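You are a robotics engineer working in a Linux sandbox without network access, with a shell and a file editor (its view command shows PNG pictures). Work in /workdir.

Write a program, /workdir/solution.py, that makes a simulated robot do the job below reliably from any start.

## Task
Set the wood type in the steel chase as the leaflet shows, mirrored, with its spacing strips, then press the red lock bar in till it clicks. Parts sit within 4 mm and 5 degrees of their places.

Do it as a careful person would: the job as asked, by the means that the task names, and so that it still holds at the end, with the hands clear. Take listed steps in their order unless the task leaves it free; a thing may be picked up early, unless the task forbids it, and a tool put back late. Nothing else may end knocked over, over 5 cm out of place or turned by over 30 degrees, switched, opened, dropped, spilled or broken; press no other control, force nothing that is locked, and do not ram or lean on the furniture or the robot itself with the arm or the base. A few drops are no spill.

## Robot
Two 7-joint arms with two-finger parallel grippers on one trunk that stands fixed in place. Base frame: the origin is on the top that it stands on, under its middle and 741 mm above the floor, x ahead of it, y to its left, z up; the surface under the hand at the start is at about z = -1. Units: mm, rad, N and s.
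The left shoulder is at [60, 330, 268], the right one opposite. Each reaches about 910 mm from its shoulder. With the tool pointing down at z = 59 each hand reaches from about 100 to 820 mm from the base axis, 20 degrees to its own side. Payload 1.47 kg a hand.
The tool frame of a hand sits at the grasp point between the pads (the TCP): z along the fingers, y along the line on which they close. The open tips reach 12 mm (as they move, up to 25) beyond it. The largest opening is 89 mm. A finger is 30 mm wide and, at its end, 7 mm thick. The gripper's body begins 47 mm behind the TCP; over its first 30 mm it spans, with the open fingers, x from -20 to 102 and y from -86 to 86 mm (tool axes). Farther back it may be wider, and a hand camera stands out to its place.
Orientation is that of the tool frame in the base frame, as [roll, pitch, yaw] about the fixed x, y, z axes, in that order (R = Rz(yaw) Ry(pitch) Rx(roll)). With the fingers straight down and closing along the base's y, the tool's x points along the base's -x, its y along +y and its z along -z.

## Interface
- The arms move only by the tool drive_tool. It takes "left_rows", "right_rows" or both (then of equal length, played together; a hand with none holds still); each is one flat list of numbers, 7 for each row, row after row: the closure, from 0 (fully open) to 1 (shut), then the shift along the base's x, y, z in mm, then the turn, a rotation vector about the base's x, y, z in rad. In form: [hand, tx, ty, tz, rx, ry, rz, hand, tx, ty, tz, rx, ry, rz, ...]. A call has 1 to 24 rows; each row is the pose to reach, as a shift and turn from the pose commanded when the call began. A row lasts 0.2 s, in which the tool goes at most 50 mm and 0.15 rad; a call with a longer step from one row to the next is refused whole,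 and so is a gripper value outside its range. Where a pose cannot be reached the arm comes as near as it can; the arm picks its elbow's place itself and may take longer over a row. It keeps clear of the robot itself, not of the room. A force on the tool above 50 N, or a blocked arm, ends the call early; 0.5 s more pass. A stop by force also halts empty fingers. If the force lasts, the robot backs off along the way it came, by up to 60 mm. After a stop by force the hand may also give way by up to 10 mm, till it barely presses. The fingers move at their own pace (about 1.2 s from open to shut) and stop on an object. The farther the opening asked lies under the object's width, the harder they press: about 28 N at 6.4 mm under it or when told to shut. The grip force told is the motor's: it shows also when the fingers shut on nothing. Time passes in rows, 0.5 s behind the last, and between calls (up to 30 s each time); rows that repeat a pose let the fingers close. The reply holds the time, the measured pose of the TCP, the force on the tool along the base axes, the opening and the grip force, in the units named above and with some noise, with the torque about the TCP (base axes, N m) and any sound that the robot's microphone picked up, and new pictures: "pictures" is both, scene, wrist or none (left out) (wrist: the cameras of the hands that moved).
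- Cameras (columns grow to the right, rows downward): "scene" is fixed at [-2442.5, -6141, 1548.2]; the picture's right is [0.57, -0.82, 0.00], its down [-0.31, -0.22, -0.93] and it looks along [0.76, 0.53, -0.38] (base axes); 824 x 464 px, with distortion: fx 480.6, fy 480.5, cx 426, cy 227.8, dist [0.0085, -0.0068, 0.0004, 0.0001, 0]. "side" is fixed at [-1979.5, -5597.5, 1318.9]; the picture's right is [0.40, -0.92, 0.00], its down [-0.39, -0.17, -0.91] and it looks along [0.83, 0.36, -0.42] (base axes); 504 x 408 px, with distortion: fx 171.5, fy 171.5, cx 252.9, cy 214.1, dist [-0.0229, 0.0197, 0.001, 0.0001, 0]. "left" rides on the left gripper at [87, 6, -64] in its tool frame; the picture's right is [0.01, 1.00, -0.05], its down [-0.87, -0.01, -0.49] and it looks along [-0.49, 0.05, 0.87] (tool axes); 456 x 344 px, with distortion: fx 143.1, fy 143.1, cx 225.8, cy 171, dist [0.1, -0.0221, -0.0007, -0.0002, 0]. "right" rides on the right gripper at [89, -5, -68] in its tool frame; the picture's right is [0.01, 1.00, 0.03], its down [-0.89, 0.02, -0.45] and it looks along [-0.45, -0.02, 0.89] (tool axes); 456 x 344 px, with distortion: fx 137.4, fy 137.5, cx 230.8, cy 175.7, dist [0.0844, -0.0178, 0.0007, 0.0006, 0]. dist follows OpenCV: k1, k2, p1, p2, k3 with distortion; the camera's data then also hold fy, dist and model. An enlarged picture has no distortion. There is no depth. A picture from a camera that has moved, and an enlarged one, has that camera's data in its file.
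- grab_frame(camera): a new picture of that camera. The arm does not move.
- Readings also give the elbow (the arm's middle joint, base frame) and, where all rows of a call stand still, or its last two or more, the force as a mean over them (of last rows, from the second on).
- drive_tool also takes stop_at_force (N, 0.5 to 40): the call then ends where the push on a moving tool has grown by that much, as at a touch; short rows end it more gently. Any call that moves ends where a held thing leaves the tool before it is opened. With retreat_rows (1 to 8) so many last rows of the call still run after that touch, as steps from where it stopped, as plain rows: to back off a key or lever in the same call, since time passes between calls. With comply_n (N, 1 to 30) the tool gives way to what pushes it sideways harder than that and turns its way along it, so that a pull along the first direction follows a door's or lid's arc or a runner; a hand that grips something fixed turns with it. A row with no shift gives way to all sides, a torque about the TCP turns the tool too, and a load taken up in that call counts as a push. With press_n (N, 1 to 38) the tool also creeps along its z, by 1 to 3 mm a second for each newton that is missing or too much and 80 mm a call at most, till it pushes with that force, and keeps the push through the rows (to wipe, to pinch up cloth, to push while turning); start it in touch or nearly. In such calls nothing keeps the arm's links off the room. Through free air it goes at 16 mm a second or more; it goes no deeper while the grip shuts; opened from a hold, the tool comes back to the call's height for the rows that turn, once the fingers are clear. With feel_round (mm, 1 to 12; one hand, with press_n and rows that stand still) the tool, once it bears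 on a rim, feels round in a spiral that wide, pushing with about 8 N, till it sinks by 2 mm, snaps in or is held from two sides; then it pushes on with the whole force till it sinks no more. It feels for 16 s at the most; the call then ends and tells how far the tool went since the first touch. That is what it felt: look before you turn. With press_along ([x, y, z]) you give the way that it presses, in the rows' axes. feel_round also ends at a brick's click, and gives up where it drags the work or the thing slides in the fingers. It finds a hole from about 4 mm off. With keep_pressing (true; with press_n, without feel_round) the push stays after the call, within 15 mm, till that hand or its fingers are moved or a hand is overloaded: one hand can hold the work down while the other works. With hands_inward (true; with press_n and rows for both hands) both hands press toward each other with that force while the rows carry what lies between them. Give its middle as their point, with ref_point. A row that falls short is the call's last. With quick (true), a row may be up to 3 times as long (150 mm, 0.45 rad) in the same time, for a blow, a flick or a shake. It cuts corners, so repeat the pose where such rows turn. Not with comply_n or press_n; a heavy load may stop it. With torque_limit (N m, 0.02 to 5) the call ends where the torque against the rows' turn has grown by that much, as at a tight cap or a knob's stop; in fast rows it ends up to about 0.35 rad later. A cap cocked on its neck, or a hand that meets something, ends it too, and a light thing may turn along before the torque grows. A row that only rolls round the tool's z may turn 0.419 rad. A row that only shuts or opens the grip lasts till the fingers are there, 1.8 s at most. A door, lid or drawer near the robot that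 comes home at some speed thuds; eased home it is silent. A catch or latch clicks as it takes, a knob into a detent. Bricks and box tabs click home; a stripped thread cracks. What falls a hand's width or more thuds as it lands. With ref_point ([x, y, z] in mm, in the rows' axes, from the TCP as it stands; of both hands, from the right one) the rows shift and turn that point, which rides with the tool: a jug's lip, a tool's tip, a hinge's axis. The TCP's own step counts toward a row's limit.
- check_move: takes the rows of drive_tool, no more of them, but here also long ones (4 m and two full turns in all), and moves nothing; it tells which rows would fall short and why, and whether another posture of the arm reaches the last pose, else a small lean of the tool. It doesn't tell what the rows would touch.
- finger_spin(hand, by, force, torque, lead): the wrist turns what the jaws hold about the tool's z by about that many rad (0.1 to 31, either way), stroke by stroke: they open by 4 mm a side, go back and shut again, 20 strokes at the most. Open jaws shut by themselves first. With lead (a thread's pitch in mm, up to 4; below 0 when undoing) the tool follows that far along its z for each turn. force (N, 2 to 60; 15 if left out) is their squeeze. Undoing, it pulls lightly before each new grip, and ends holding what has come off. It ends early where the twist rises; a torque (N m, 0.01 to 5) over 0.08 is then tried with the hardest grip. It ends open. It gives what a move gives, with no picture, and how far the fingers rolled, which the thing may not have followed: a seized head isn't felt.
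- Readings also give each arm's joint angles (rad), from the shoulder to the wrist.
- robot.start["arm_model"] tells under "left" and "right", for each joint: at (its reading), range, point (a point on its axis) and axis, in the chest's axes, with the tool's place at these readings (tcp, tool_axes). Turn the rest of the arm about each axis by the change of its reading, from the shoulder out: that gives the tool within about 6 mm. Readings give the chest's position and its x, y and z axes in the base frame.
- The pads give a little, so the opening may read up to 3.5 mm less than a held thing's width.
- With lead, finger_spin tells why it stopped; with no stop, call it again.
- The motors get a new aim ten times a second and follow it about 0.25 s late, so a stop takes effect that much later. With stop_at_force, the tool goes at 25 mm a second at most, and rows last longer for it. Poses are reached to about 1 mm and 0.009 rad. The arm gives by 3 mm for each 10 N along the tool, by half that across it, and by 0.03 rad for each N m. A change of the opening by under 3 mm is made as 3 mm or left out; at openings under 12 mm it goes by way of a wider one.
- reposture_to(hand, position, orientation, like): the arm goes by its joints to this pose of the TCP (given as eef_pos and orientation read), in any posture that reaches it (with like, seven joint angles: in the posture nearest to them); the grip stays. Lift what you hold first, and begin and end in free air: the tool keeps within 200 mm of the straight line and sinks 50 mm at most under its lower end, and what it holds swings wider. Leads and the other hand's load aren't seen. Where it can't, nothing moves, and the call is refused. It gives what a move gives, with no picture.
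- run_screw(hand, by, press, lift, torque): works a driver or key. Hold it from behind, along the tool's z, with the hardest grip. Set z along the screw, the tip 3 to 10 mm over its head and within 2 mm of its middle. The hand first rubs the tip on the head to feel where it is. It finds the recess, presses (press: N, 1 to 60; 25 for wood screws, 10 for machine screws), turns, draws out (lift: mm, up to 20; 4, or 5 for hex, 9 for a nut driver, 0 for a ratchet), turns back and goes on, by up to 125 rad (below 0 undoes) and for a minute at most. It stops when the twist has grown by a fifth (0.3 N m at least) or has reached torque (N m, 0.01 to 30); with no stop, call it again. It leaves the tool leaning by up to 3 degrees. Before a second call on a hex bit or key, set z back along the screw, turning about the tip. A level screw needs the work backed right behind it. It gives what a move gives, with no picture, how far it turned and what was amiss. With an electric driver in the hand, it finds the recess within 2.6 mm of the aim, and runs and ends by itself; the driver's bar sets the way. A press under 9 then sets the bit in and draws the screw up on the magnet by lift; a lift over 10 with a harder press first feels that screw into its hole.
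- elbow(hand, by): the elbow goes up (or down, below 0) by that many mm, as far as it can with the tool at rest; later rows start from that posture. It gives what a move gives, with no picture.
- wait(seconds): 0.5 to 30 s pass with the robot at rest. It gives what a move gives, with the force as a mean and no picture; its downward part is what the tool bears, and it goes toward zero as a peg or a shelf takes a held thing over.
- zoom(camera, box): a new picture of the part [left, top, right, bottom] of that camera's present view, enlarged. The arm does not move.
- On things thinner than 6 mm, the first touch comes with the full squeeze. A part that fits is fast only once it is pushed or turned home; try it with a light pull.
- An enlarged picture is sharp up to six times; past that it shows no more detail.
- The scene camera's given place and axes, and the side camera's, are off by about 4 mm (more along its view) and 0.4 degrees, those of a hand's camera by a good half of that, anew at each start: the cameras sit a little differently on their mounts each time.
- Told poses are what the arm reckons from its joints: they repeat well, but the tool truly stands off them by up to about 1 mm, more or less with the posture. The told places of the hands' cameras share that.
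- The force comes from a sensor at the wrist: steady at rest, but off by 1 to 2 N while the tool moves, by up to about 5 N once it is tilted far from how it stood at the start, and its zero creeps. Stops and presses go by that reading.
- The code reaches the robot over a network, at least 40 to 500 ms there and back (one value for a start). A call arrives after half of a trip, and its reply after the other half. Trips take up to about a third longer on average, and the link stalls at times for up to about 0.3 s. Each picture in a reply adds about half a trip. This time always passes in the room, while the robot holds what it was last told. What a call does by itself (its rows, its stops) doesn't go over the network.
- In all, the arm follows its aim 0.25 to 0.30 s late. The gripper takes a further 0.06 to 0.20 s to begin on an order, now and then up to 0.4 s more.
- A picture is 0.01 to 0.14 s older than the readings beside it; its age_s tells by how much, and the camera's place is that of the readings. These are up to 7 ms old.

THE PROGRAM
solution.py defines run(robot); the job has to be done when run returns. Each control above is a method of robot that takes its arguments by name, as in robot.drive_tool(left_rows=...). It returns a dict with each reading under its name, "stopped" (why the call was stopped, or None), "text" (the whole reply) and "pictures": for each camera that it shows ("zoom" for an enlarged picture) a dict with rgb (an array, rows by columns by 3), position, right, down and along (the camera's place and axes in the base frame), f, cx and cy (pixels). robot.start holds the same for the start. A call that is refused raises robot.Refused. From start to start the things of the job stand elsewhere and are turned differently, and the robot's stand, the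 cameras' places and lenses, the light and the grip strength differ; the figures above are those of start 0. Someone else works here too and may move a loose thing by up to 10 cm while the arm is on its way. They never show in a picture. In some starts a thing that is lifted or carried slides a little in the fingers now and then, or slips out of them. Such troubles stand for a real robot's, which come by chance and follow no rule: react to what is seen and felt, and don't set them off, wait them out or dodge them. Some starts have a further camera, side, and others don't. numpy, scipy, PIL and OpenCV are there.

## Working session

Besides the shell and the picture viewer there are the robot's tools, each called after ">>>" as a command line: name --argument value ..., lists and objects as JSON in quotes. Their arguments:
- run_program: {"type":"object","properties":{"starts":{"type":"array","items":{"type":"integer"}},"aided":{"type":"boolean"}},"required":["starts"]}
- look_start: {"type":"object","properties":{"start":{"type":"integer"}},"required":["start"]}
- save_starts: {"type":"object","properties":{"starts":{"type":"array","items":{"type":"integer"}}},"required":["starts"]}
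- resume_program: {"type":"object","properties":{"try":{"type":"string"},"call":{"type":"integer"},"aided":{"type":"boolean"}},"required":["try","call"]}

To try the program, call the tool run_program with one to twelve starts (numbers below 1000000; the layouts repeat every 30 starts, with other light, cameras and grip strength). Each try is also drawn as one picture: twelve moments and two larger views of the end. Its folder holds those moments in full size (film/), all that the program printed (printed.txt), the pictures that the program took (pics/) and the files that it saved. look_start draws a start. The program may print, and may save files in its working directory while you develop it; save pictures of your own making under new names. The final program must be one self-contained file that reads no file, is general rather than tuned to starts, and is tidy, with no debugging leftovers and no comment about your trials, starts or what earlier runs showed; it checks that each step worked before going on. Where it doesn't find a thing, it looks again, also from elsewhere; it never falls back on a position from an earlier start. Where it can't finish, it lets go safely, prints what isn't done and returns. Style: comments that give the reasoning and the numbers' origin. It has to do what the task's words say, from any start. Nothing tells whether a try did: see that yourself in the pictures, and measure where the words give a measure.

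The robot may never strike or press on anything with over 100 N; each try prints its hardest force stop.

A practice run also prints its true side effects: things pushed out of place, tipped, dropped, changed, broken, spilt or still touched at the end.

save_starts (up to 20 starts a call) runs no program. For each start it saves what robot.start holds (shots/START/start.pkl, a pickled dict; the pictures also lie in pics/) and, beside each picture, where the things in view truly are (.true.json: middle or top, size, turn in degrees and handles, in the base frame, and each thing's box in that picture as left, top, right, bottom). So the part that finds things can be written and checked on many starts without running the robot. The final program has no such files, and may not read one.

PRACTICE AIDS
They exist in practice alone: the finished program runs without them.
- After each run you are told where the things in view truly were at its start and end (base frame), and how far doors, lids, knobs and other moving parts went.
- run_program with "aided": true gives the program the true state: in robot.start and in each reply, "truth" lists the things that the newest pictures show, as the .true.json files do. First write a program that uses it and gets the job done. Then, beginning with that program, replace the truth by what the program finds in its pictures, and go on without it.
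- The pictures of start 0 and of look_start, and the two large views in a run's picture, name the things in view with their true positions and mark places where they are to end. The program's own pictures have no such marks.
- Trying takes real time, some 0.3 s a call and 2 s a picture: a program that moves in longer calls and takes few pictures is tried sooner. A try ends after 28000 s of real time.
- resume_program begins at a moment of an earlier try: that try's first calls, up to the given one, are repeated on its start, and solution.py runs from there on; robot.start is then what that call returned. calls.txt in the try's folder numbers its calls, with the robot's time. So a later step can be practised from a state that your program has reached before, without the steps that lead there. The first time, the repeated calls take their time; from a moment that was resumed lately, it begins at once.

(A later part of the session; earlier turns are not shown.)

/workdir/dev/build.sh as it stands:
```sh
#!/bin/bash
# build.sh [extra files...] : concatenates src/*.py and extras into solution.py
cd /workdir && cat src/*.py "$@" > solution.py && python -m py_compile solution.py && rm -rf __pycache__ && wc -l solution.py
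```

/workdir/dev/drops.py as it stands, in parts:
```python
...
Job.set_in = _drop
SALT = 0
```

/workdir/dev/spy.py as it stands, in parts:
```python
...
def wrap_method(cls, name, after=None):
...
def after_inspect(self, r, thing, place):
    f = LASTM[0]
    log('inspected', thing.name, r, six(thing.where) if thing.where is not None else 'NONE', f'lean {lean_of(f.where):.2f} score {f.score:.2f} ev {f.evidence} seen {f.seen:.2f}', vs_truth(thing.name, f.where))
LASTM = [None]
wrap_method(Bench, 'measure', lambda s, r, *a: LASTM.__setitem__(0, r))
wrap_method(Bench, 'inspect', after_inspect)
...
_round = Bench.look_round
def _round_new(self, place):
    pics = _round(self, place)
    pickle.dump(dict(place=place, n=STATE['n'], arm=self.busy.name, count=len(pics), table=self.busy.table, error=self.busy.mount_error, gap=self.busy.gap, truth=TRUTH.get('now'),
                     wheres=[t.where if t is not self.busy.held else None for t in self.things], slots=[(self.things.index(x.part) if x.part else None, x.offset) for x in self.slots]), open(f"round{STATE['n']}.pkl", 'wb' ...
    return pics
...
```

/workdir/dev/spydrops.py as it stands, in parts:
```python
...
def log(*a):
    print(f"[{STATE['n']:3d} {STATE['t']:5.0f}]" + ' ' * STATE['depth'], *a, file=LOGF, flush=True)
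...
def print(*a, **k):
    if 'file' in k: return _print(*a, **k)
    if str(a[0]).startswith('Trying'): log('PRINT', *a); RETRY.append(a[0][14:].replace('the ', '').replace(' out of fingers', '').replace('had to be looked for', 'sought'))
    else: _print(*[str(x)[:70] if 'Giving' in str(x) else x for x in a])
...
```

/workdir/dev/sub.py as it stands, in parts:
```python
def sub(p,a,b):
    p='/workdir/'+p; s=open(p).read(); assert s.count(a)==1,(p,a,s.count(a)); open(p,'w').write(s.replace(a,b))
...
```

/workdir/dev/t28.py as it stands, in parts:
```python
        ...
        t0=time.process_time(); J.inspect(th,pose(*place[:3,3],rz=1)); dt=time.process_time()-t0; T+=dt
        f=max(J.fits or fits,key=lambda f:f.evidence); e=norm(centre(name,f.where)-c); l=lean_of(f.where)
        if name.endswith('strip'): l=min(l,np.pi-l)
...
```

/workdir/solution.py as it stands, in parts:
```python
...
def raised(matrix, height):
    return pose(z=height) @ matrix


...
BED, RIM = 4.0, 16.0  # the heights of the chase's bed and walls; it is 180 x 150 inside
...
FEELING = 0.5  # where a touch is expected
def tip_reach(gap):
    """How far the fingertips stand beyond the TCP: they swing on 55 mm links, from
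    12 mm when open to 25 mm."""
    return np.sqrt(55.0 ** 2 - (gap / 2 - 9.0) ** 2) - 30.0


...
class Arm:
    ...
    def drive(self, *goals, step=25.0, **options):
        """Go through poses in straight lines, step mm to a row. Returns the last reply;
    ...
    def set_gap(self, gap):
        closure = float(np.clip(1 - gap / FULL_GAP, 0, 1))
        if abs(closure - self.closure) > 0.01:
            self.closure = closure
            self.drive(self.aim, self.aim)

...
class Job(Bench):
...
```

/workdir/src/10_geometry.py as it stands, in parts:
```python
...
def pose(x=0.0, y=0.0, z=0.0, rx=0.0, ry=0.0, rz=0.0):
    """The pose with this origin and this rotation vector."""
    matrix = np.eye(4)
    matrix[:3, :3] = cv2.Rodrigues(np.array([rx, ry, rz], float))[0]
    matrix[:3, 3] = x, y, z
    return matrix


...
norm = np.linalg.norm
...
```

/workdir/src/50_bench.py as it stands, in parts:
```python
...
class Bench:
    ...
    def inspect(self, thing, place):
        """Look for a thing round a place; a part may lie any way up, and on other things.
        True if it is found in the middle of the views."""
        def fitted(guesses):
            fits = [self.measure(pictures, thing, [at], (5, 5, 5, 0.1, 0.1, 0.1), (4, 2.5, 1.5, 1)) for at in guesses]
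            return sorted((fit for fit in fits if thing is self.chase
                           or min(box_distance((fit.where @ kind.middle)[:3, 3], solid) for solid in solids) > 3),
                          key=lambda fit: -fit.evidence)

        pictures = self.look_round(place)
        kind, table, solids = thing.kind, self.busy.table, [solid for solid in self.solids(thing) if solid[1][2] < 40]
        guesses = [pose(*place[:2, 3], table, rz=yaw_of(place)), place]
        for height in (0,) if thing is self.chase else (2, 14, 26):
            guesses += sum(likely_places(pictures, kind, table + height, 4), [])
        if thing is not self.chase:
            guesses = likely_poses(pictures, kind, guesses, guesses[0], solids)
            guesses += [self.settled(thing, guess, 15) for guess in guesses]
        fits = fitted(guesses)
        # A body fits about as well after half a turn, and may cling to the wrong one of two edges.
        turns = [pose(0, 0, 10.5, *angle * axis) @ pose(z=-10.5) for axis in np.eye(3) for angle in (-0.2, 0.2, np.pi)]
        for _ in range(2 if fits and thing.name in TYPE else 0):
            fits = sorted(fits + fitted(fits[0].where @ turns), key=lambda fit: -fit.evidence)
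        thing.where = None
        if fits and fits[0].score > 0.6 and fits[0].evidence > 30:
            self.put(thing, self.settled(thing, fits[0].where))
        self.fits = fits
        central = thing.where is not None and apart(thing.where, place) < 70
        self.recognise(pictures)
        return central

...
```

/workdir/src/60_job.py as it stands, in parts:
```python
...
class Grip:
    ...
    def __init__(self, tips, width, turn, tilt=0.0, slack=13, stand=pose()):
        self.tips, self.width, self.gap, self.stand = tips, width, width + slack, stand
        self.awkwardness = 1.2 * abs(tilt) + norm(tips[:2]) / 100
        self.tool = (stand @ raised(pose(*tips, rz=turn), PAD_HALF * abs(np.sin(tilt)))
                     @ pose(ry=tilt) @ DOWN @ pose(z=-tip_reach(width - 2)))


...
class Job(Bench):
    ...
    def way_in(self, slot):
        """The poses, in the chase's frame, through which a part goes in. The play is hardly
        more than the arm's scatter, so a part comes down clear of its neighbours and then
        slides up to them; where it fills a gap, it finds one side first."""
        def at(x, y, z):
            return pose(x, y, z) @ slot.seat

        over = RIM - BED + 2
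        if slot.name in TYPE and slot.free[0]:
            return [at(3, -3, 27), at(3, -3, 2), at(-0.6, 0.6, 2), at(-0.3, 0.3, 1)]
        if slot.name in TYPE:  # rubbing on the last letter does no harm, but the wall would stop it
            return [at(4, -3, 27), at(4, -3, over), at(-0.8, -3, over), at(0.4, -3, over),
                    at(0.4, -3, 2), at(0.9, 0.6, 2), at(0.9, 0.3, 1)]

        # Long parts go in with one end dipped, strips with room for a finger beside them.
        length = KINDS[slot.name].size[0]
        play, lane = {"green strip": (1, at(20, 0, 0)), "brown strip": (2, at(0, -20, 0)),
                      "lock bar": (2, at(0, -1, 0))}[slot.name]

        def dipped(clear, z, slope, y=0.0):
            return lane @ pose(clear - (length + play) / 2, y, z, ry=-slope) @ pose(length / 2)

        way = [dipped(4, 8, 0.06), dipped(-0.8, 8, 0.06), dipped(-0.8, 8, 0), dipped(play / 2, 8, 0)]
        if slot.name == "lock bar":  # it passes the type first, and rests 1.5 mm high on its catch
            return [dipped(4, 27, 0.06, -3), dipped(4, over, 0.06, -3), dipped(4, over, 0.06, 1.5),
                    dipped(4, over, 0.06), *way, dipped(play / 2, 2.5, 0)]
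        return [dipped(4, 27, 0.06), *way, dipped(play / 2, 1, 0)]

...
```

View /workdir/view/a.png

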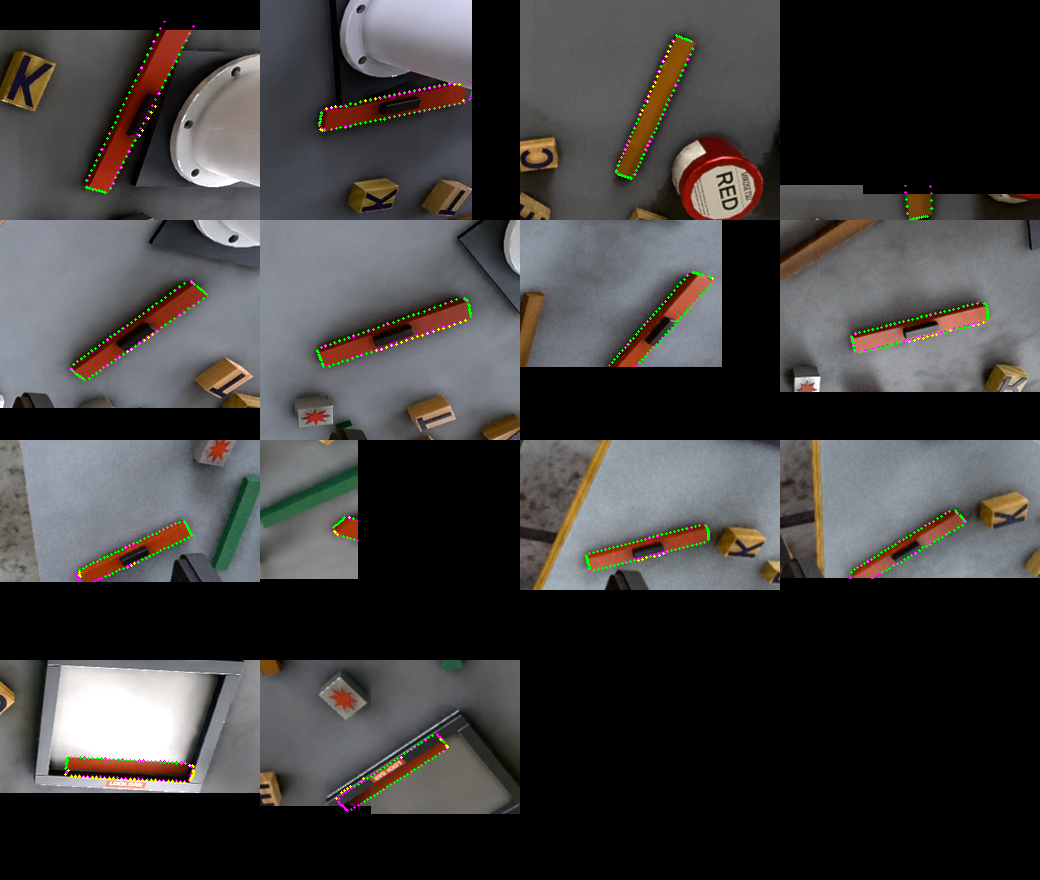

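```bash
cd /workdir && W=190 dev/lg 020_start11 612 690 | head -130
```

```text
[619 1012] REVIEWED g+0.1+0.2 b+0.5+0.3 Y+0.2+0.1 R+0.2+0.2 R+0.3+0.3 U+0.5+0.2 C+1.5+0.4 b-2.2+0.2 s+0.1-0.2 K+0.2+0.1 E+0.4+0.1 E+0.5+0.2 W+1.4+0.2
[619 1012] pick lock bar
[619 1012] grip left tilt 0.3 width 24.0 gap 37.0 [-35 0 3]
[620 1014] . drive l 2 [288.1 23.4 160.7] F [-0.3 -0.2 0.1] gap 36.8 
[624 1021] sight l lock bar [166.62 -337.18 -9.13] [-0. -0. -1782.] score 0.92 weak 0.75 seen 0.95 err [-0.38 -0.18 0.37] -0.1deg tilt 0 
[625 1025] . drive l 20 [176.5 -291.7 37.2] F [0.1 -0.5 0.5] gap 36.8 
[625 1025] TROUBLE pick the left arm fell short of a pose
[625 1025] PRINT Trying again: the left arm fell short of a pose.
[625 1025] pick lock bar
[625 1025] grip left tilt 0.3 width 24.0 gap 37.0 [-35 0 3]
[626 1027] . drive l 7 [178.4 -284.1 79. ] F [-0.3 -0.6 0.5] gap 36.8 
[629 1034] sight l lock bar [166.24 -339.36 -9.74] [4. 3. -1782.] score 0.74 weak 0.22 seen 0.89 err [-0.77 -2.4 -0.24] -0.1deg tilt 0 
[630 1037] . drive l 20 [175.7 -293.2 39.6] F [-0.1 -0.2 0.7] gap 36.8 
[630 1037] TROUBLE pick the left arm fell short of a pose
[630 1037] PRINT Trying again: the left arm fell short of a pose.
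[630 1037] pick lock bar
[630 1037] grip right tilt 0.75 width 24.0 gap 37.0 [35 0 3]
[631 1040] . drive r 2 [-62.8 -689.1 344.3] F [0.1 -0.3 -0.2] gap 36.8 
[631 1040] park left
[632 1042] . drive l 7 [177.5 -285.9 81. ] F [-0.2 -0.4 0.8] gap 36.8 
[639 1054] sight r lock bar [166.76 -335.87 -9.06] [-1. -1. -1782.] score 1.00 weak 1.00 seen 0.17 err [-0.24 1.14 0.44] -0.1deg tilt 0 
[640 1060] . drive r 22 [155.8 -386.4 22.4] F [0. -0.3 -0.5] gap 36.8 
[641 1062] . drive r 2 [155.7 -386.5 22.4] F [-0.1 -0.2 -0.2] gap 23.9 
[642 1062] held lock bar tips [33.5 0.25 10.3 ] axis [-638.71 0.55] yaw 3 score 0.96 weak 0.91 seen 0.23 err [0.15 -0.19 5.23] -0.2deg tilt 0
[643 1063] . drive r 5 [151.7 -403. 64.1] F [-0.1 -0.1 -2.2] gap 23.9 
[643 1063] set_aside right
[645 1066] held lock bar tips [33.86 0.31 4.73] axis [-524.62 0.04] yaw 1 score 1.00 weak 1.00 seen 0.21 err [0.44 -0.11 14.8 ] 0.1deg tilt 3
[646 1070] . drive r 19 [233.8 -333.2 23.5] F [-0.2 0. -1. ] gap 23.9 stopped in row 19: the force
[647 1072] . drive r 2 [233.8 -333.2 23.5] F [-0.1 0. -0.1] gap 35.2 
[648 1073] . drive r 5 [242.4 -342.4 65.3] F [0. 0. -0.6] gap 35.2 
[648 1073] pick lock bar
[648 1073] grip left tilt 0.15 width 24.0 gap 37.0 [0 0 3]
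[648 1073] park right
[654 1087] REFUSED reposture_to [194.72 -294.72 62.87] it found no way there; nothing moved
[655 1087] REFUSED reposture_to [194.72 -294.72 62.87] it found no way there; nothing moved
[657 1090] REFUSED reposture_to [194.72 -294.72 62.87] it found no way there; nothing moved
[657 1090] TROUBLE pick the left arm has no clear way
[657 1090] PRINT Trying again: the left arm has no clear way.
[657 1090] pick lock bar
[657 1090] grip left tilt 0.0 width 12 gap 20 [0 -4 15]
[658 1091] . drive l 2 [508.5 -98.2 156.8] F [0.2 -0.5 -0.3] gap 20.0 
[659 1091] REFUSED reposture_to [197.17 -302.83 72.8 ] it found no way there; nothing moved
[661 1094] REFUSED reposture_to [197.17 -302.83 72.8 ] it found no way there; nothing moved
[663 1097] REFUSED reposture_to [197.17 -302.83 72.8 ] it found no way there; nothing moved
[663 1097] TROUBLE pick the left arm has no clear way
[663 1097] PRINT Trying again: the left arm has no clear way.
[663 1097] pick lock bar
[663 1097] grip left tilt 0.0 width 12 gap 20 [0 -4 15]
[664 1097] REFUSED reposture_to [197.17 -302.83 72.8 ] it found no way there; nothing moved
[665 1097] REFUSED reposture_to [197.17 -302.83 72.8 ] it found no way there; nothing moved
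[666 1097] REFUSED reposture_to [197.17 -302.83 72.8 ] it found no way there; nothing moved
[666 1097] TROUBLE pick the left arm has no clear way
[666 1097] PRINT Trying again: the left arm has no clear way.
[666 1097] pick lock bar
[666 1097] grip left tilt 0.0 width 12 gap 20 [0 -4 15]
[668 1104] REFUSED reposture_to [197.17 -302.83 72.8 ] it found no way there; nothing moved
[669 1104] REFUSED reposture_to [197.17 -302.83 72.8 ] it found no way there; nothing moved
[670 1104] REFUSED reposture_to [197.17 -302.83 72.8 ] it found no way there; nothing moved
[670 1104] TROUBLE pick the left arm has no clear way
[670 1104] PRINT Trying again: the left arm has no clear way.
[670 1104] pick lock bar
[670 1104] grip right tilt 0.6 width 24.0 gap 37.0 [0 0 3]
[670 1104] park left
[677 1121] . drive r 2 [219.2 -320.5 65.1] F [-0.2 -0.2 -0.2] gap 35.2 
[678 1121] sight r lock bar [199.96 -299.46 -9.72] [-1. -2. -788.] score 0.83 weak 0.44 seen 0.62 err [-2.06 1.55 -0.22] -0.2deg tilt 0 
[679 1126] . drive r 21 [210.4 -309.3 22.7] F [-0.3 0.1 -0.5] gap 35.2 
[680 1128] . drive r 2 [210.4 -309.3 22.6] F [-0.1 0.4 -0.4] gap 23.9 
[681 1128] held lock bar tips [0.09 0.31 11.18] axis [-560.54 0.31] yaw -2 score 0.80 weak 0.45 seen 0.38 err [-1.76 1.39 0.27] 0.1deg tilt 0
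[682 1130] . drive r 5 [219.9 -320. 64. ] F [-0.2 -0.1 -1.8] gap 23.9 
[682 1130] set_aside right
[685 1134] held lock bar tips [0.95 -0.07 8.56] axis [-525.56 1.04] yaw -1 score 0.80 weak 0.00 seen 0.38 err [-0.23 -2.55 2.07] -0.1deg tilt 0
[686 1139] . drive r 19 [125. -136.1 22.7] F [-0.1 -0.2 -1.3] gap 23.9 stopped in row 19: the force
[687 1141] . drive r 2 [125. -136.1 22.7] F [-0.1 -0.1 -0.1] gap 35.2 
[688 1142] . drive r 5 [125. -123.1 65. ] F [-0.2 0. -0.5] gap 35.2 
[688 1142] pick lock bar
[688 1142] grip right tilt 0.3 width 24.0 gap 37.0 [0 0 3]
[690 1145] . drive r 2 [125.1 -135.3 64.1] F [-0.4 -0.1 -0.3] gap 35.2 
```

```bash
cd /workdir && W=190 dev/lg 020_start13 84 142 | head -100
```

```text
[84 142] . drive l 24 [337.6 240.8 25.2] F [0.1 -0.1 0.3] gap 0.0 
[85 143] . drive l 24 [338.1 241. 24. ] F [0. -0.2 0.6] gap 0.0 stopped in row 5: the force
[86 144] . wait l 0 [338.1 241. 24. ] F [0.2 -0.2 0.3] gap 0.0 
[87 146] . drive l 3 [337.8 240.3 79.3] F [0.3 -0.1 0.2] gap 0.0 
[87 146] CAL left table -4.26 [-0.75 0.49 -2.12] [2. -2. -6.]
[87 146] pick green strip
[87 146] grip left tilt 0.0 width 20.0 gap 33.0 [0 0 3]
[89 149] . drive l 2 [345.4 407.8 65.8] F [0.3 -0.1 0.2] gap 32.8 
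[90 149] search green strip 
[90 149] inspect green strip 
[99 160] recognised; missing []
[99 160] inspected green strip True [410.7 388.85 -4.26] [0. 0. 128.] lean 0.02 score 0.93 ev 176 seen 1.00 err [-0.3 0.85 -0.06] 0.3deg tilt 0
[99 160] TROUBLE sight the green strip had to be looked for
[99 160] TROUBLE pick the green strip had to be looked for
[99 160] PRINT Trying again: the green strip had to be looked for.
[99 160] pick green strip
[99 160] grip left tilt 0.0 width 20 gap 33 [45 0 3]
[101 165] sight l green strip [409.86 388.72 -4.68] [0. -2. 132.] score 1.00 weak 1.00 seen 0.96 err [-1.15 0.72 -0.68] 0.5deg tilt 0 
[102 170] . drive l 19 [454.1 394.8 23.7] F [0.1 -0.2 0.4] gap 32.8 
[103 172] . drive l 2 [454.1 394.8 23.8] F [0.2 -0.2 0.2] gap 20.0 
[104 172] held green strip tips [45.03 -0.22 3.28] axis [-0.55 -0.29] yaw -3 score 1.00 weak 1.00 seen 0.26 err [-0.57 0.09 -0.49] 0.5deg tilt 0
[105 174] . drive l 5 [453.5 394.6 65. ] F [0.2 -0.2 -0.2] gap 20.0 
[105 174] set_in left green strip
[107 176] sight l chase [298.3 235.32 -4.07] [-1. 0. -1462.] score 1.00 weak 1.00 seen 0.29 err [0.31 0.32 -0.07] 0.2deg tilt 0 
[108 176] held green strip tips [45.76 0.03 2.83] axis [23.21 -0.25] yaw -0 score 0.90 weak 0.80 seen 0.36 err [-1.58 -0.24 1.03] 0.2deg tilt 3
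[109 181] . drive l 22 [337.6 300.3 38. ] F [0. -0.3 0. ] gap 20.0 stopped in row 21: the force
[110 182] . drive l 4 [337.7 299.6 69.4] F [0.2 -0.2 -0.2] gap 20.0 
[110 182] TROUBLE set_in the green strip caught on something
[110 182] PRINT Trying again: the green strip caught on something.
[110 182] set_in left green strip
[112 183] sight l chase [298.36 235.72 -4.11] [-1. 0. -1461.] score 1.00 weak 1.00 seen 0.28 err [0.37 0.72 -0.11] 0.3deg tilt 0 
[113 183] held green strip tips [46.1 -0.61 2. ] axis [19.33 -0.27] yaw 1 score 1.00 weak 1.00 seen 0.26 err [-2.07 0.15 2.61] 0.2deg tilt 7
[114 189] . drive l 23 [339. 299.5 36.7] F [0.1 -0.2 0.5] gap 20.0 stopped in row 23: the force
[115 190] . drive l 4 [337.8 300.2 67.8] F [0. 0. -0.3] gap 20.0 
[115 190] review
[115 190] set_aside left
[117 192] held green strip tips [46.17 0.07 1.74] axis [16.59 -0.68] yaw -0 score 1.00 weak 1.00 seen 0.34 err [-1.43 0.87 3.81] 0.1deg tilt 4
[118 197] . drive l 18 [422.4 399.8 25.7] F [0.9 0.2 3.7] gap 20.0 
[119 198] . drive l 2 [420.7 400.4 23.6] F [0.1 0.1 0.3] gap 32.0 
[120 200] . drive l 5 [420.9 400.4 66.1] F [0.2 -0.1 0.1] gap 32.0 
[129 210] REVIEWED
[129 210] TROUBLE set_in the green strip caught on something
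[129 210] PRINT Trying again: the green strip caught on something.
[129 210] pick green strip
[129 210] grip left tilt 0.5 width 20 gap 33 [-9. 0. 3.]
[131 215] . drive l 2 [390.9 399.6 69.9] F [0.2 -0.3 0.1] gap 32.0 
[132 215] sight l green strip [376.28 400.65 -4.66] [0. -1. 7.] score 1.00 weak 1.00 seen 0.82 err [-1.72 0.65 -0.66] 0.4deg tilt 0 
[133 220] . drive l 21 [379.9 401.5 27.6] F [0. -0.3 -0.1] gap 32.0 
[134 222] . drive l 2 [379.8 401.4 27.6] F [0.1 -0.3 0.1] gap 20.0 
[135 222] held green strip tips [-8.38 0.06 10.45] axis [-481.09 -0.68] yaw -2 score 1.00 weak 1.00 seen 0.49 err [-1.87 0.36 -0.76] 0.6deg tilt 0
[136 224] . drive l 5 [391.7 400.6 69.7] F [0.2 -0.2 -0.1] gap 20.0 
[136 224] set_in left green strip
[138 225] sight l chase [299.33 237.11 -4.12] [-1. 2. -1457.] score 1.00 weak 1.00 seen 0.80 err [1.34 2.1 -0.12] 0.5deg tilt 0 
[139 225] held green strip tips [-8.76 -0.6 10.65] axis [-481.43 -0.24] yaw -1 score 0.90 weak 0.50 seen 0.60 err [-0.95 0.46 -0.8 ] 0.1deg tilt 3
[140 231] . drive l 21 [294.4 296.5 33.4] F [-3.7 -0.9 1.4] gap 20.0 
[141 232] . drive l 2 [294.4 296.5 33.3] F [0.4 -0.4 0.3] gap 26.8 
[142 234] . drive l 5 [308.9 297.9 75.6] F [0.2 -0.4 0. ] gap 26.8 
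```

```bash
cd /workdir/dev && cat > stats.py <<'EOF'
import glob,re,sys,collections
S=collections.Counter();C=collections.defaultdict(list);SL=collections.defaultdict(list)
for f in sorted(glob.glob('/workdir/runs/*/log.txt')):
    run=f.split('/')[-2]
    if run[:3]<sys.argv[1]: continue
    g=None
    for l in open(f):
        if l[0]!='[': continue
        b=l[11:].strip(); n=l[1:].split()[0]
        if b.startswith('grip'): v=b.split(); g=('tilt '+v[3],'x %d'%abs(float(re.findall(r'-?\d+\.?\d*',b[b.index('['):])[0])))
        if b.startswith('set_in'):
            name=' '.join(b.split()[2:]); k=('end letter' if name in 'CW' else 'letter' if len(name)==1 or name=='star' else name,g[0],g[1] if 'strip' in name else ''); S[k]+=1
        if b.startswith('PRINT') and 'caught' in b: C[k].append(f'{run[1:3]}_{run[9:]}:{n}')
for k in sorted(S): print(k,S[k],C[k])
EOF
python stats.py 017
```

```text
('brown strip', 'tilt 0.0', 'x 0') 34 []
('brown strip', 'tilt 0.0', 'x 45') 1 []
('brown strip', 'tilt 0.3', 'x 0') 2 []
('brown strip', 'tilt 0.5', 'x 9') 3 []
('end letter', 'tilt 0.0', '') 29 ['20_13:283']
('end letter', 'tilt 0.5', '') 4 []
('end letter', 'tilt 0.8', '') 2 []
('green strip', 'tilt 0.0', 'x 0') 18 []
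('green strip', 'tilt 0.0', 'x 45') 4 ['20_13:110', '20_13:129']
('green strip', 'tilt 0.5', 'x 9') 3 []
('letter', 'tilt 0.0', '') 136 []
('letter', 'tilt 0.5', '') 23 ['19_14:365', '19_14:396']
('lock bar', 'tilt 0.0', '') 12 []
('lock bar', 'tilt 0.5', '') 4 []
```

```bash
cd /workdir/dev && cat > /tmp/e.py <<'EOF'
from sub import *
sub('src/60_job.py','''        slides up to them; where it fills a gap, it finds one side first."""
        def at(x, y, z):
            return pose(x, y, z) @ slot.seat
''','''        slides up to them; where it fills a gap, it finds one side first. If it has caught, it
        never got to that side, and it goes farther the next time."""
        def at(x, y, z):
            farther = slot.catches % 3 * np.array([-1, slot.name == "lock bar"]) * (not slot.free.all())
            return pose(x, y, z) @ slot.seat @ pose(*farther)
''')
sub('src/60_job.py','norm(tips[:2]) / 100','norm(tips[:2]) / 70')
sub('src/50_bench.py','        self.fits = fits\n','')
sub('dev/t28.py','f=max(J.fits or fits,key=lambda f:f.evidence);','f=min(fits,key=lambda f:-f.evidence if th.where is None else norm(f.where-th.where));')
sub('dev/spy.py','''    f = LASTM[0]
''','''    f = max([g for g in LASTM if thing.where is None or norm(((g.where - thing.where) @ thing.kind.middle)[:3, 3]) < 6] or LASTM, key=lambda g: g.evidence)
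''')
sub('dev/spy.py','''LASTM = [None]
wrap_method(Bench, 'measure', lambda s, r, *a: LASTM.__setitem__(0, r))''','''LASTM = []
wrap_method(Bench, 'measure', lambda s, r, *a: LASTM.append(r))''')
sub('dev/spy.py','''    pics = _round(self, place)
''','''    pics = _round(self, place); LASTM.clear()
''')
sub('dev/drops.py','SALT = 0','SALT = 1')
EOF
PYTHONPATH=. python /tmp/e.py; cd ..; W=170 dev/lg 020_start9 125 140 | head -30
```

```text
[125 182] sight l chase [299.13 133.71 -1.73] [2. -2. -1636.] score 1.00 weak 1.00 seen 0.94 err [2.11 -3.29 1.27] 0.3deg tilt 0 
[127 184] sight l chase [294.52 134.84 -1.97] [0. -4. -1634.] score 1.00 weak 1.00 seen 1.00 err [-2.5 -2.14 1.03] 0.4deg tilt 0 
[129 187] sight l chase [295.57 138.97 -2.46] [1. -1. -1633.] score 1.00 weak 1.00 seen 0.75 err [-1.44 1.97 0.54] 0.4deg tilt 0 
[130 190] . drive l 2 [259.8 137.2 69.8] F [0.3 0. -0.1] gap 0.0 
[132 192] sight l chase [294.58 135.37 -2.17] [0. -5. -1634.] score 1.00 weak 1.00 seen 1.00 err [-2.44 -1.61 0.83] 0.4deg tilt 0 
[133 196] . drive l 18 [295. 139.4 38.6] F [0.5 0.2 0.2] gap 0.0 
[134 202] . drive l 24 [295.1 139.6 26.8] F [0.4 -0.1 0.3] gap 0.0 
[135 204] . drive l 24 [295.4 139.7 25.8] F [0.3 1.6 3.9] gap 7.2 stopped in row 6: the force on the tool passed its limit at 50 N (the readings are from after the stop)
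[136 205] . wait l 0 [295.1 139.7 25.4] F [0.8 0.4 0.8] gap 0.0 
[137 207] . drive l 3 [296.2 138.4 80. ] F [0.3 0.4 -0.2] gap 0.0 
[137 207] CAL left table -2.86 [-2.38 0.14 0.73] [-3. -1. 1.]
[137 207] pick green strip
[137 207] grip left tilt 0.0 width 20 gap 33 [0 0 3]
[140 214] . drive l 2 [332.6 578.1 66.8] F [0.3 0.2 0.3] gap 32.9 
```

```bash
cd /workdir; grep -h -B1 "passed its limit" runs/*/log.txt | cut -c1-150 | head -20; grep -l "passed its limit" runs/*/log.txt; grep -i "hardest" runs/*/printed.txt | grep -v "none" | cut -c1-160 | head; cat runs/020_start9/printed.txt | head -10; grep -h -B3 -A0 "\. wait" runs/020*/log.txt | grep -v "^--" | cut -c1-120 | head -40
```

```text
[ 64   105]       off aim [-0.19  0.7   0.52] [-3.  2.  2.]
[ 65   108]   . drive r 23 [ 276.8 -132.9   27.4] F [-0.4 -0.4  1.7] gap 0.0 stopped in row 13: the force on the tool passed its limit at 50 N (the re
--
[ 83   128]       off aim [0.26 0.5  0.71] [-2.  3.  4.]
[ 84   131]   . drive l 23 [307.8 168.3  26.9] F [0.2 0.1 0.3] gap 0.0 stopped in row 13: the force on the tool passed its limit at 50 N (the readings
--
[ 64   130]   . drive r 18 [ 257.4 -139.1   31.5] F [0.  0.2 0.1] gap 0.0 
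[ 65   136]   . drive r 24 [ 257.2 -138.8   20.6] F [ 0.2 -0.1  0. ] gap 1.6 stopped in row 24: the force on the tool passed its limit at 50 N (the re
--
[134   202]   . drive l 24 [295.1 139.6  26.8] F [ 0.4 -0.1  0.3] gap 0.0 
[135   204]   . drive l 24 [295.4 139.7  25.8] F [0.3 1.6 3.9] gap 7.2 stopped in row 6: the force on the tool passed its limit at 50 N (the readings 
runs/015_start12/log.txt
runs/015_start7/log.txt
runs/018_start1/log.txt
runs/020_start9/log.txt
The forme is set, and the lock bar has clicked.
R: DROP Y. DROP U. DROP E.x2 E lies otherwise than it seemed. DROP lock .
set 14 real 1253 cpu 84
[112   192]   . drive r 18 [274.  148.2  39.4] F [ 0.1 -0.4 -0.3] gap 0.0 
[113   197]   . drive r 24 [274.4 148.2  27.8] F [ 0.2 -0.3 -0.3] gap 0.0 
[114   200]   . drive r 24 [273.8 147.8  25.3] F [ 0.5 -0.6  0.8] gap 0.0 stopped in row 9: the force
[115   201]   . wait r 0 [273.8 147.9  25.3] F [ 0.1 -0.4  0.1] gap 0.0 
[133   238]   . drive l 18 [278.1 147.3  38.6] F [0.1 0.6 0. ] gap 0.0 
[134   244]   . drive l 24 [277.8 147.2  26.5] F [ 0.2  0.6 -0.1] gap 0.0 
[135   246]   . drive l 24 [277.5 147.3  24.8] F [0.1 0.6 0.4] gap 0.0 stopped in row 7: the force
[136   248]   . wait l 0 [277.6 147.2  24.8] F [0.  0.3 0.3] gap 0.0 
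[ 64    98]   . drive r 18 [287.6  24.5  32.3] F [-0.1  0.  -0.1] gap 0.0 
[ 65   104]   . drive r 24 [287.7  24.8  21.1] F [-0.1 -0.2 -0.2] gap 0.0 
[ 66   106]   . drive r 24 [287.6  24.8  19.2] F [-0.2 -0.1  0.2] gap 0.0 stopped in row 6: the force
[ 67   107]   . wait r 0 [287.6  24.9  19.2] F [-0.4 -0.1  0. ] gap 0.0 
[ 85   139]   . drive l 18 [290.8  25.3  33.1] F [ 0.  -0.2  0.3] gap 0.0 
[ 86   145]   . drive l 24 [290.5  25.8  21.7] F [ 0.  -0.4  0. ] gap 0.0 
[ 87   147]   . drive l 24 [290.7  25.2  19. ] F [ 0.2 -0.5  0.2] gap 0.0 stopped in row 7: the force
[ 88   148]   . wait l 0 [290.8  25.1  19.1] F [ 0.3 -0.3  0.1] gap 0.0 
[ 63   103] sight r chase [ 277.25 -132.94   -1.14] [    1.    -1. -1227.] score 0.94 weak 0.82 seen 1.00 err [ 3.24 -0.
[ 64   107]   . drive r 18 [ 275.8 -133.3   38.2] F [-0.1 -0.2  0. ] gap 0.0 
[ 65   113]   . drive r 24 [ 276.3 -132.9   27.4] F [-0.3 -0.3  0.2] gap 0.0 stopped in row 24: the force
[ 66   114]   . wait r 0 [ 276.4 -132.9   27.4] F [-0.3 -0.2  0.1] gap 0.0 
[ 85   153]   . drive l 18 [ 273.4 -136.5   40.6] F [ 0.3 -0.5  0.2] gap 0.0 
[ 86   158]   . drive l 24 [ 273.2 -136.7   28. ] F [-0.1 -0.4  0.6] gap 0.0 
[ 87   160]   . drive l 24 [ 273.2 -136.7   28. ] F [-0.2 -0.4  0.5] gap 0.0 stopped in row 6: the force
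[ 88   161]   . wait l 0 [ 273.2 -136.6   28. ] F [-0.3  0.1  0.3] gap 0.0 
[ 63    96] sight r chase [296.71 237.3   -7.85] [   -3.     0. -1459.] score 1.00 weak 1.00 seen 0.55 err [-1.27  2.32 
[ 64   101]   . drive r 18 [300.2 233.6  32.8] F [0.2 0.1 0.1] gap 0.0 
[ 65   106]   . drive r 24 [300.2 233.6  24.3] F [ 0.1 -0.6  0.9] gap 0.0 stopped in row 22: the force
[ 66   107]   . wait r 0 [300.3 233.7  24.3] F [ 0.5 -0.7  0.6] gap 0.0 
[ 83   136]   . drive l 18 [337.8 241.   36.6] F [-0.1 -0.1  0.2] gap 0.0 
[ 84   142]   . drive l 24 [337.6 240.8  25.2] F [ 0.1 -0.1  0.3] gap 0.0 
[ 85   143]   . drive l 24 [338.1 241.   24. ] F [ 0.  -0.2  0.6] gap 0.0 stopped in row 5: the force
[ 86   144]   . wait l 0 [338.1 241.   24. ] F [ 0.2 -0.2  0.3] gap 0.0 
[ 64   106]   . drive r 18 [ 335.2 -153.2   36.1] F [-0.2 -0.3  0.1] gap 0.0 
[ 65   111]   . drive r 24 [ 334.8 -153.5   24.7] F [-0.4  0.   0.1] gap 0.0 
[ 66   112]   . drive r 24 [ 334.8 -153.5   24.4] F [-0.4 -0.2  0.4] gap 0.0 stopped in row 3: the force
[ 67   113]   . wait r 0 [ 334.9 -153.5   24.4] F [-0.4 -0.2  0.1] gap 0.0 
[ 65   114]   . drive r 18 [ 280.8 -100.5   34.4] F [ 0.2 -0.1  0.1] gap 0.0 
[ 66   120]   . drive r 24 [ 280.7 -100.5   22.7] F [ 0.4  0.  -0.1] gap 0.0 
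[ 67   122]   . drive r 24 [ 280.8 -100.5   21.8] F [0.3 0.  0.4] gap 0.0 stopped in row 5: the force
[ 68   123]   . wait r 0 [ 280.8 -100.5   21.8] F [ 0.3 -0.1  0.3] gap 0.0 
```

```bash
cd /workdir; grep -h "passed its limit" runs/*/log.txt | cut -c60-400; cat > dev/touch.py <<'EOF'


# experiment: how often does a touch of the bed give a force spike, by the opening of the fingers
_ready = Job.make_ready
def _ready_new(self):
    _ready(self); arm = self.busy; rng = np.random.default_rng(1); tally = {}
    for gap in (0, 4, 20):
        arm.set_gap(gap); tally[gap] = 0
        base = arm.aim.copy(); base[2, 3] = arm.table + BED + tip_reach(gap)
        arm.drive(raised(base, 8), step=10)
        for i in range(14):
            tool = pose(*rng.uniform(-5, 5, 2), rng.uniform(2.5, 3.5)) @ base
            arm.drive(tool, step=6)
            r = arm.drive(raised(tool, -8), step=FEELING, stop_at_force=3)
            if 'limit' in str(r['stopped']): tally[gap] += 1; log('SPIKE', gap, r['stopped'], r.get('stops so far'))
            arm.drive(raised(tool, 2), step=6)
        arm.drive(raised(base, 50))
    print('spikes', tally)
Job.make_ready = _ready_new
EOF
cat dev/spy.py dev/drops.py dev/touch.py > dev/spydrops.py; dev/build.sh dev/spydrops.py; wc -l solution.py
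```

```text
0.4  1.7] gap 0.0 stopped in row 13: the force on the tool passed its limit at 50 N (the readings are from after the stop)
.3] gap 0.0 stopped in row 13: the force on the tool passed its limit at 50 N (the readings are from after the stop)
0.1  0. ] gap 1.6 stopped in row 24: the force on the tool passed its limit at 50 N (the readings are from after the stop)
.9] gap 7.2 stopped in row 6: the force on the tool passed its limit at 50 N (the readings are from after the stop)
1879 solution.py
1879 solution.py
```

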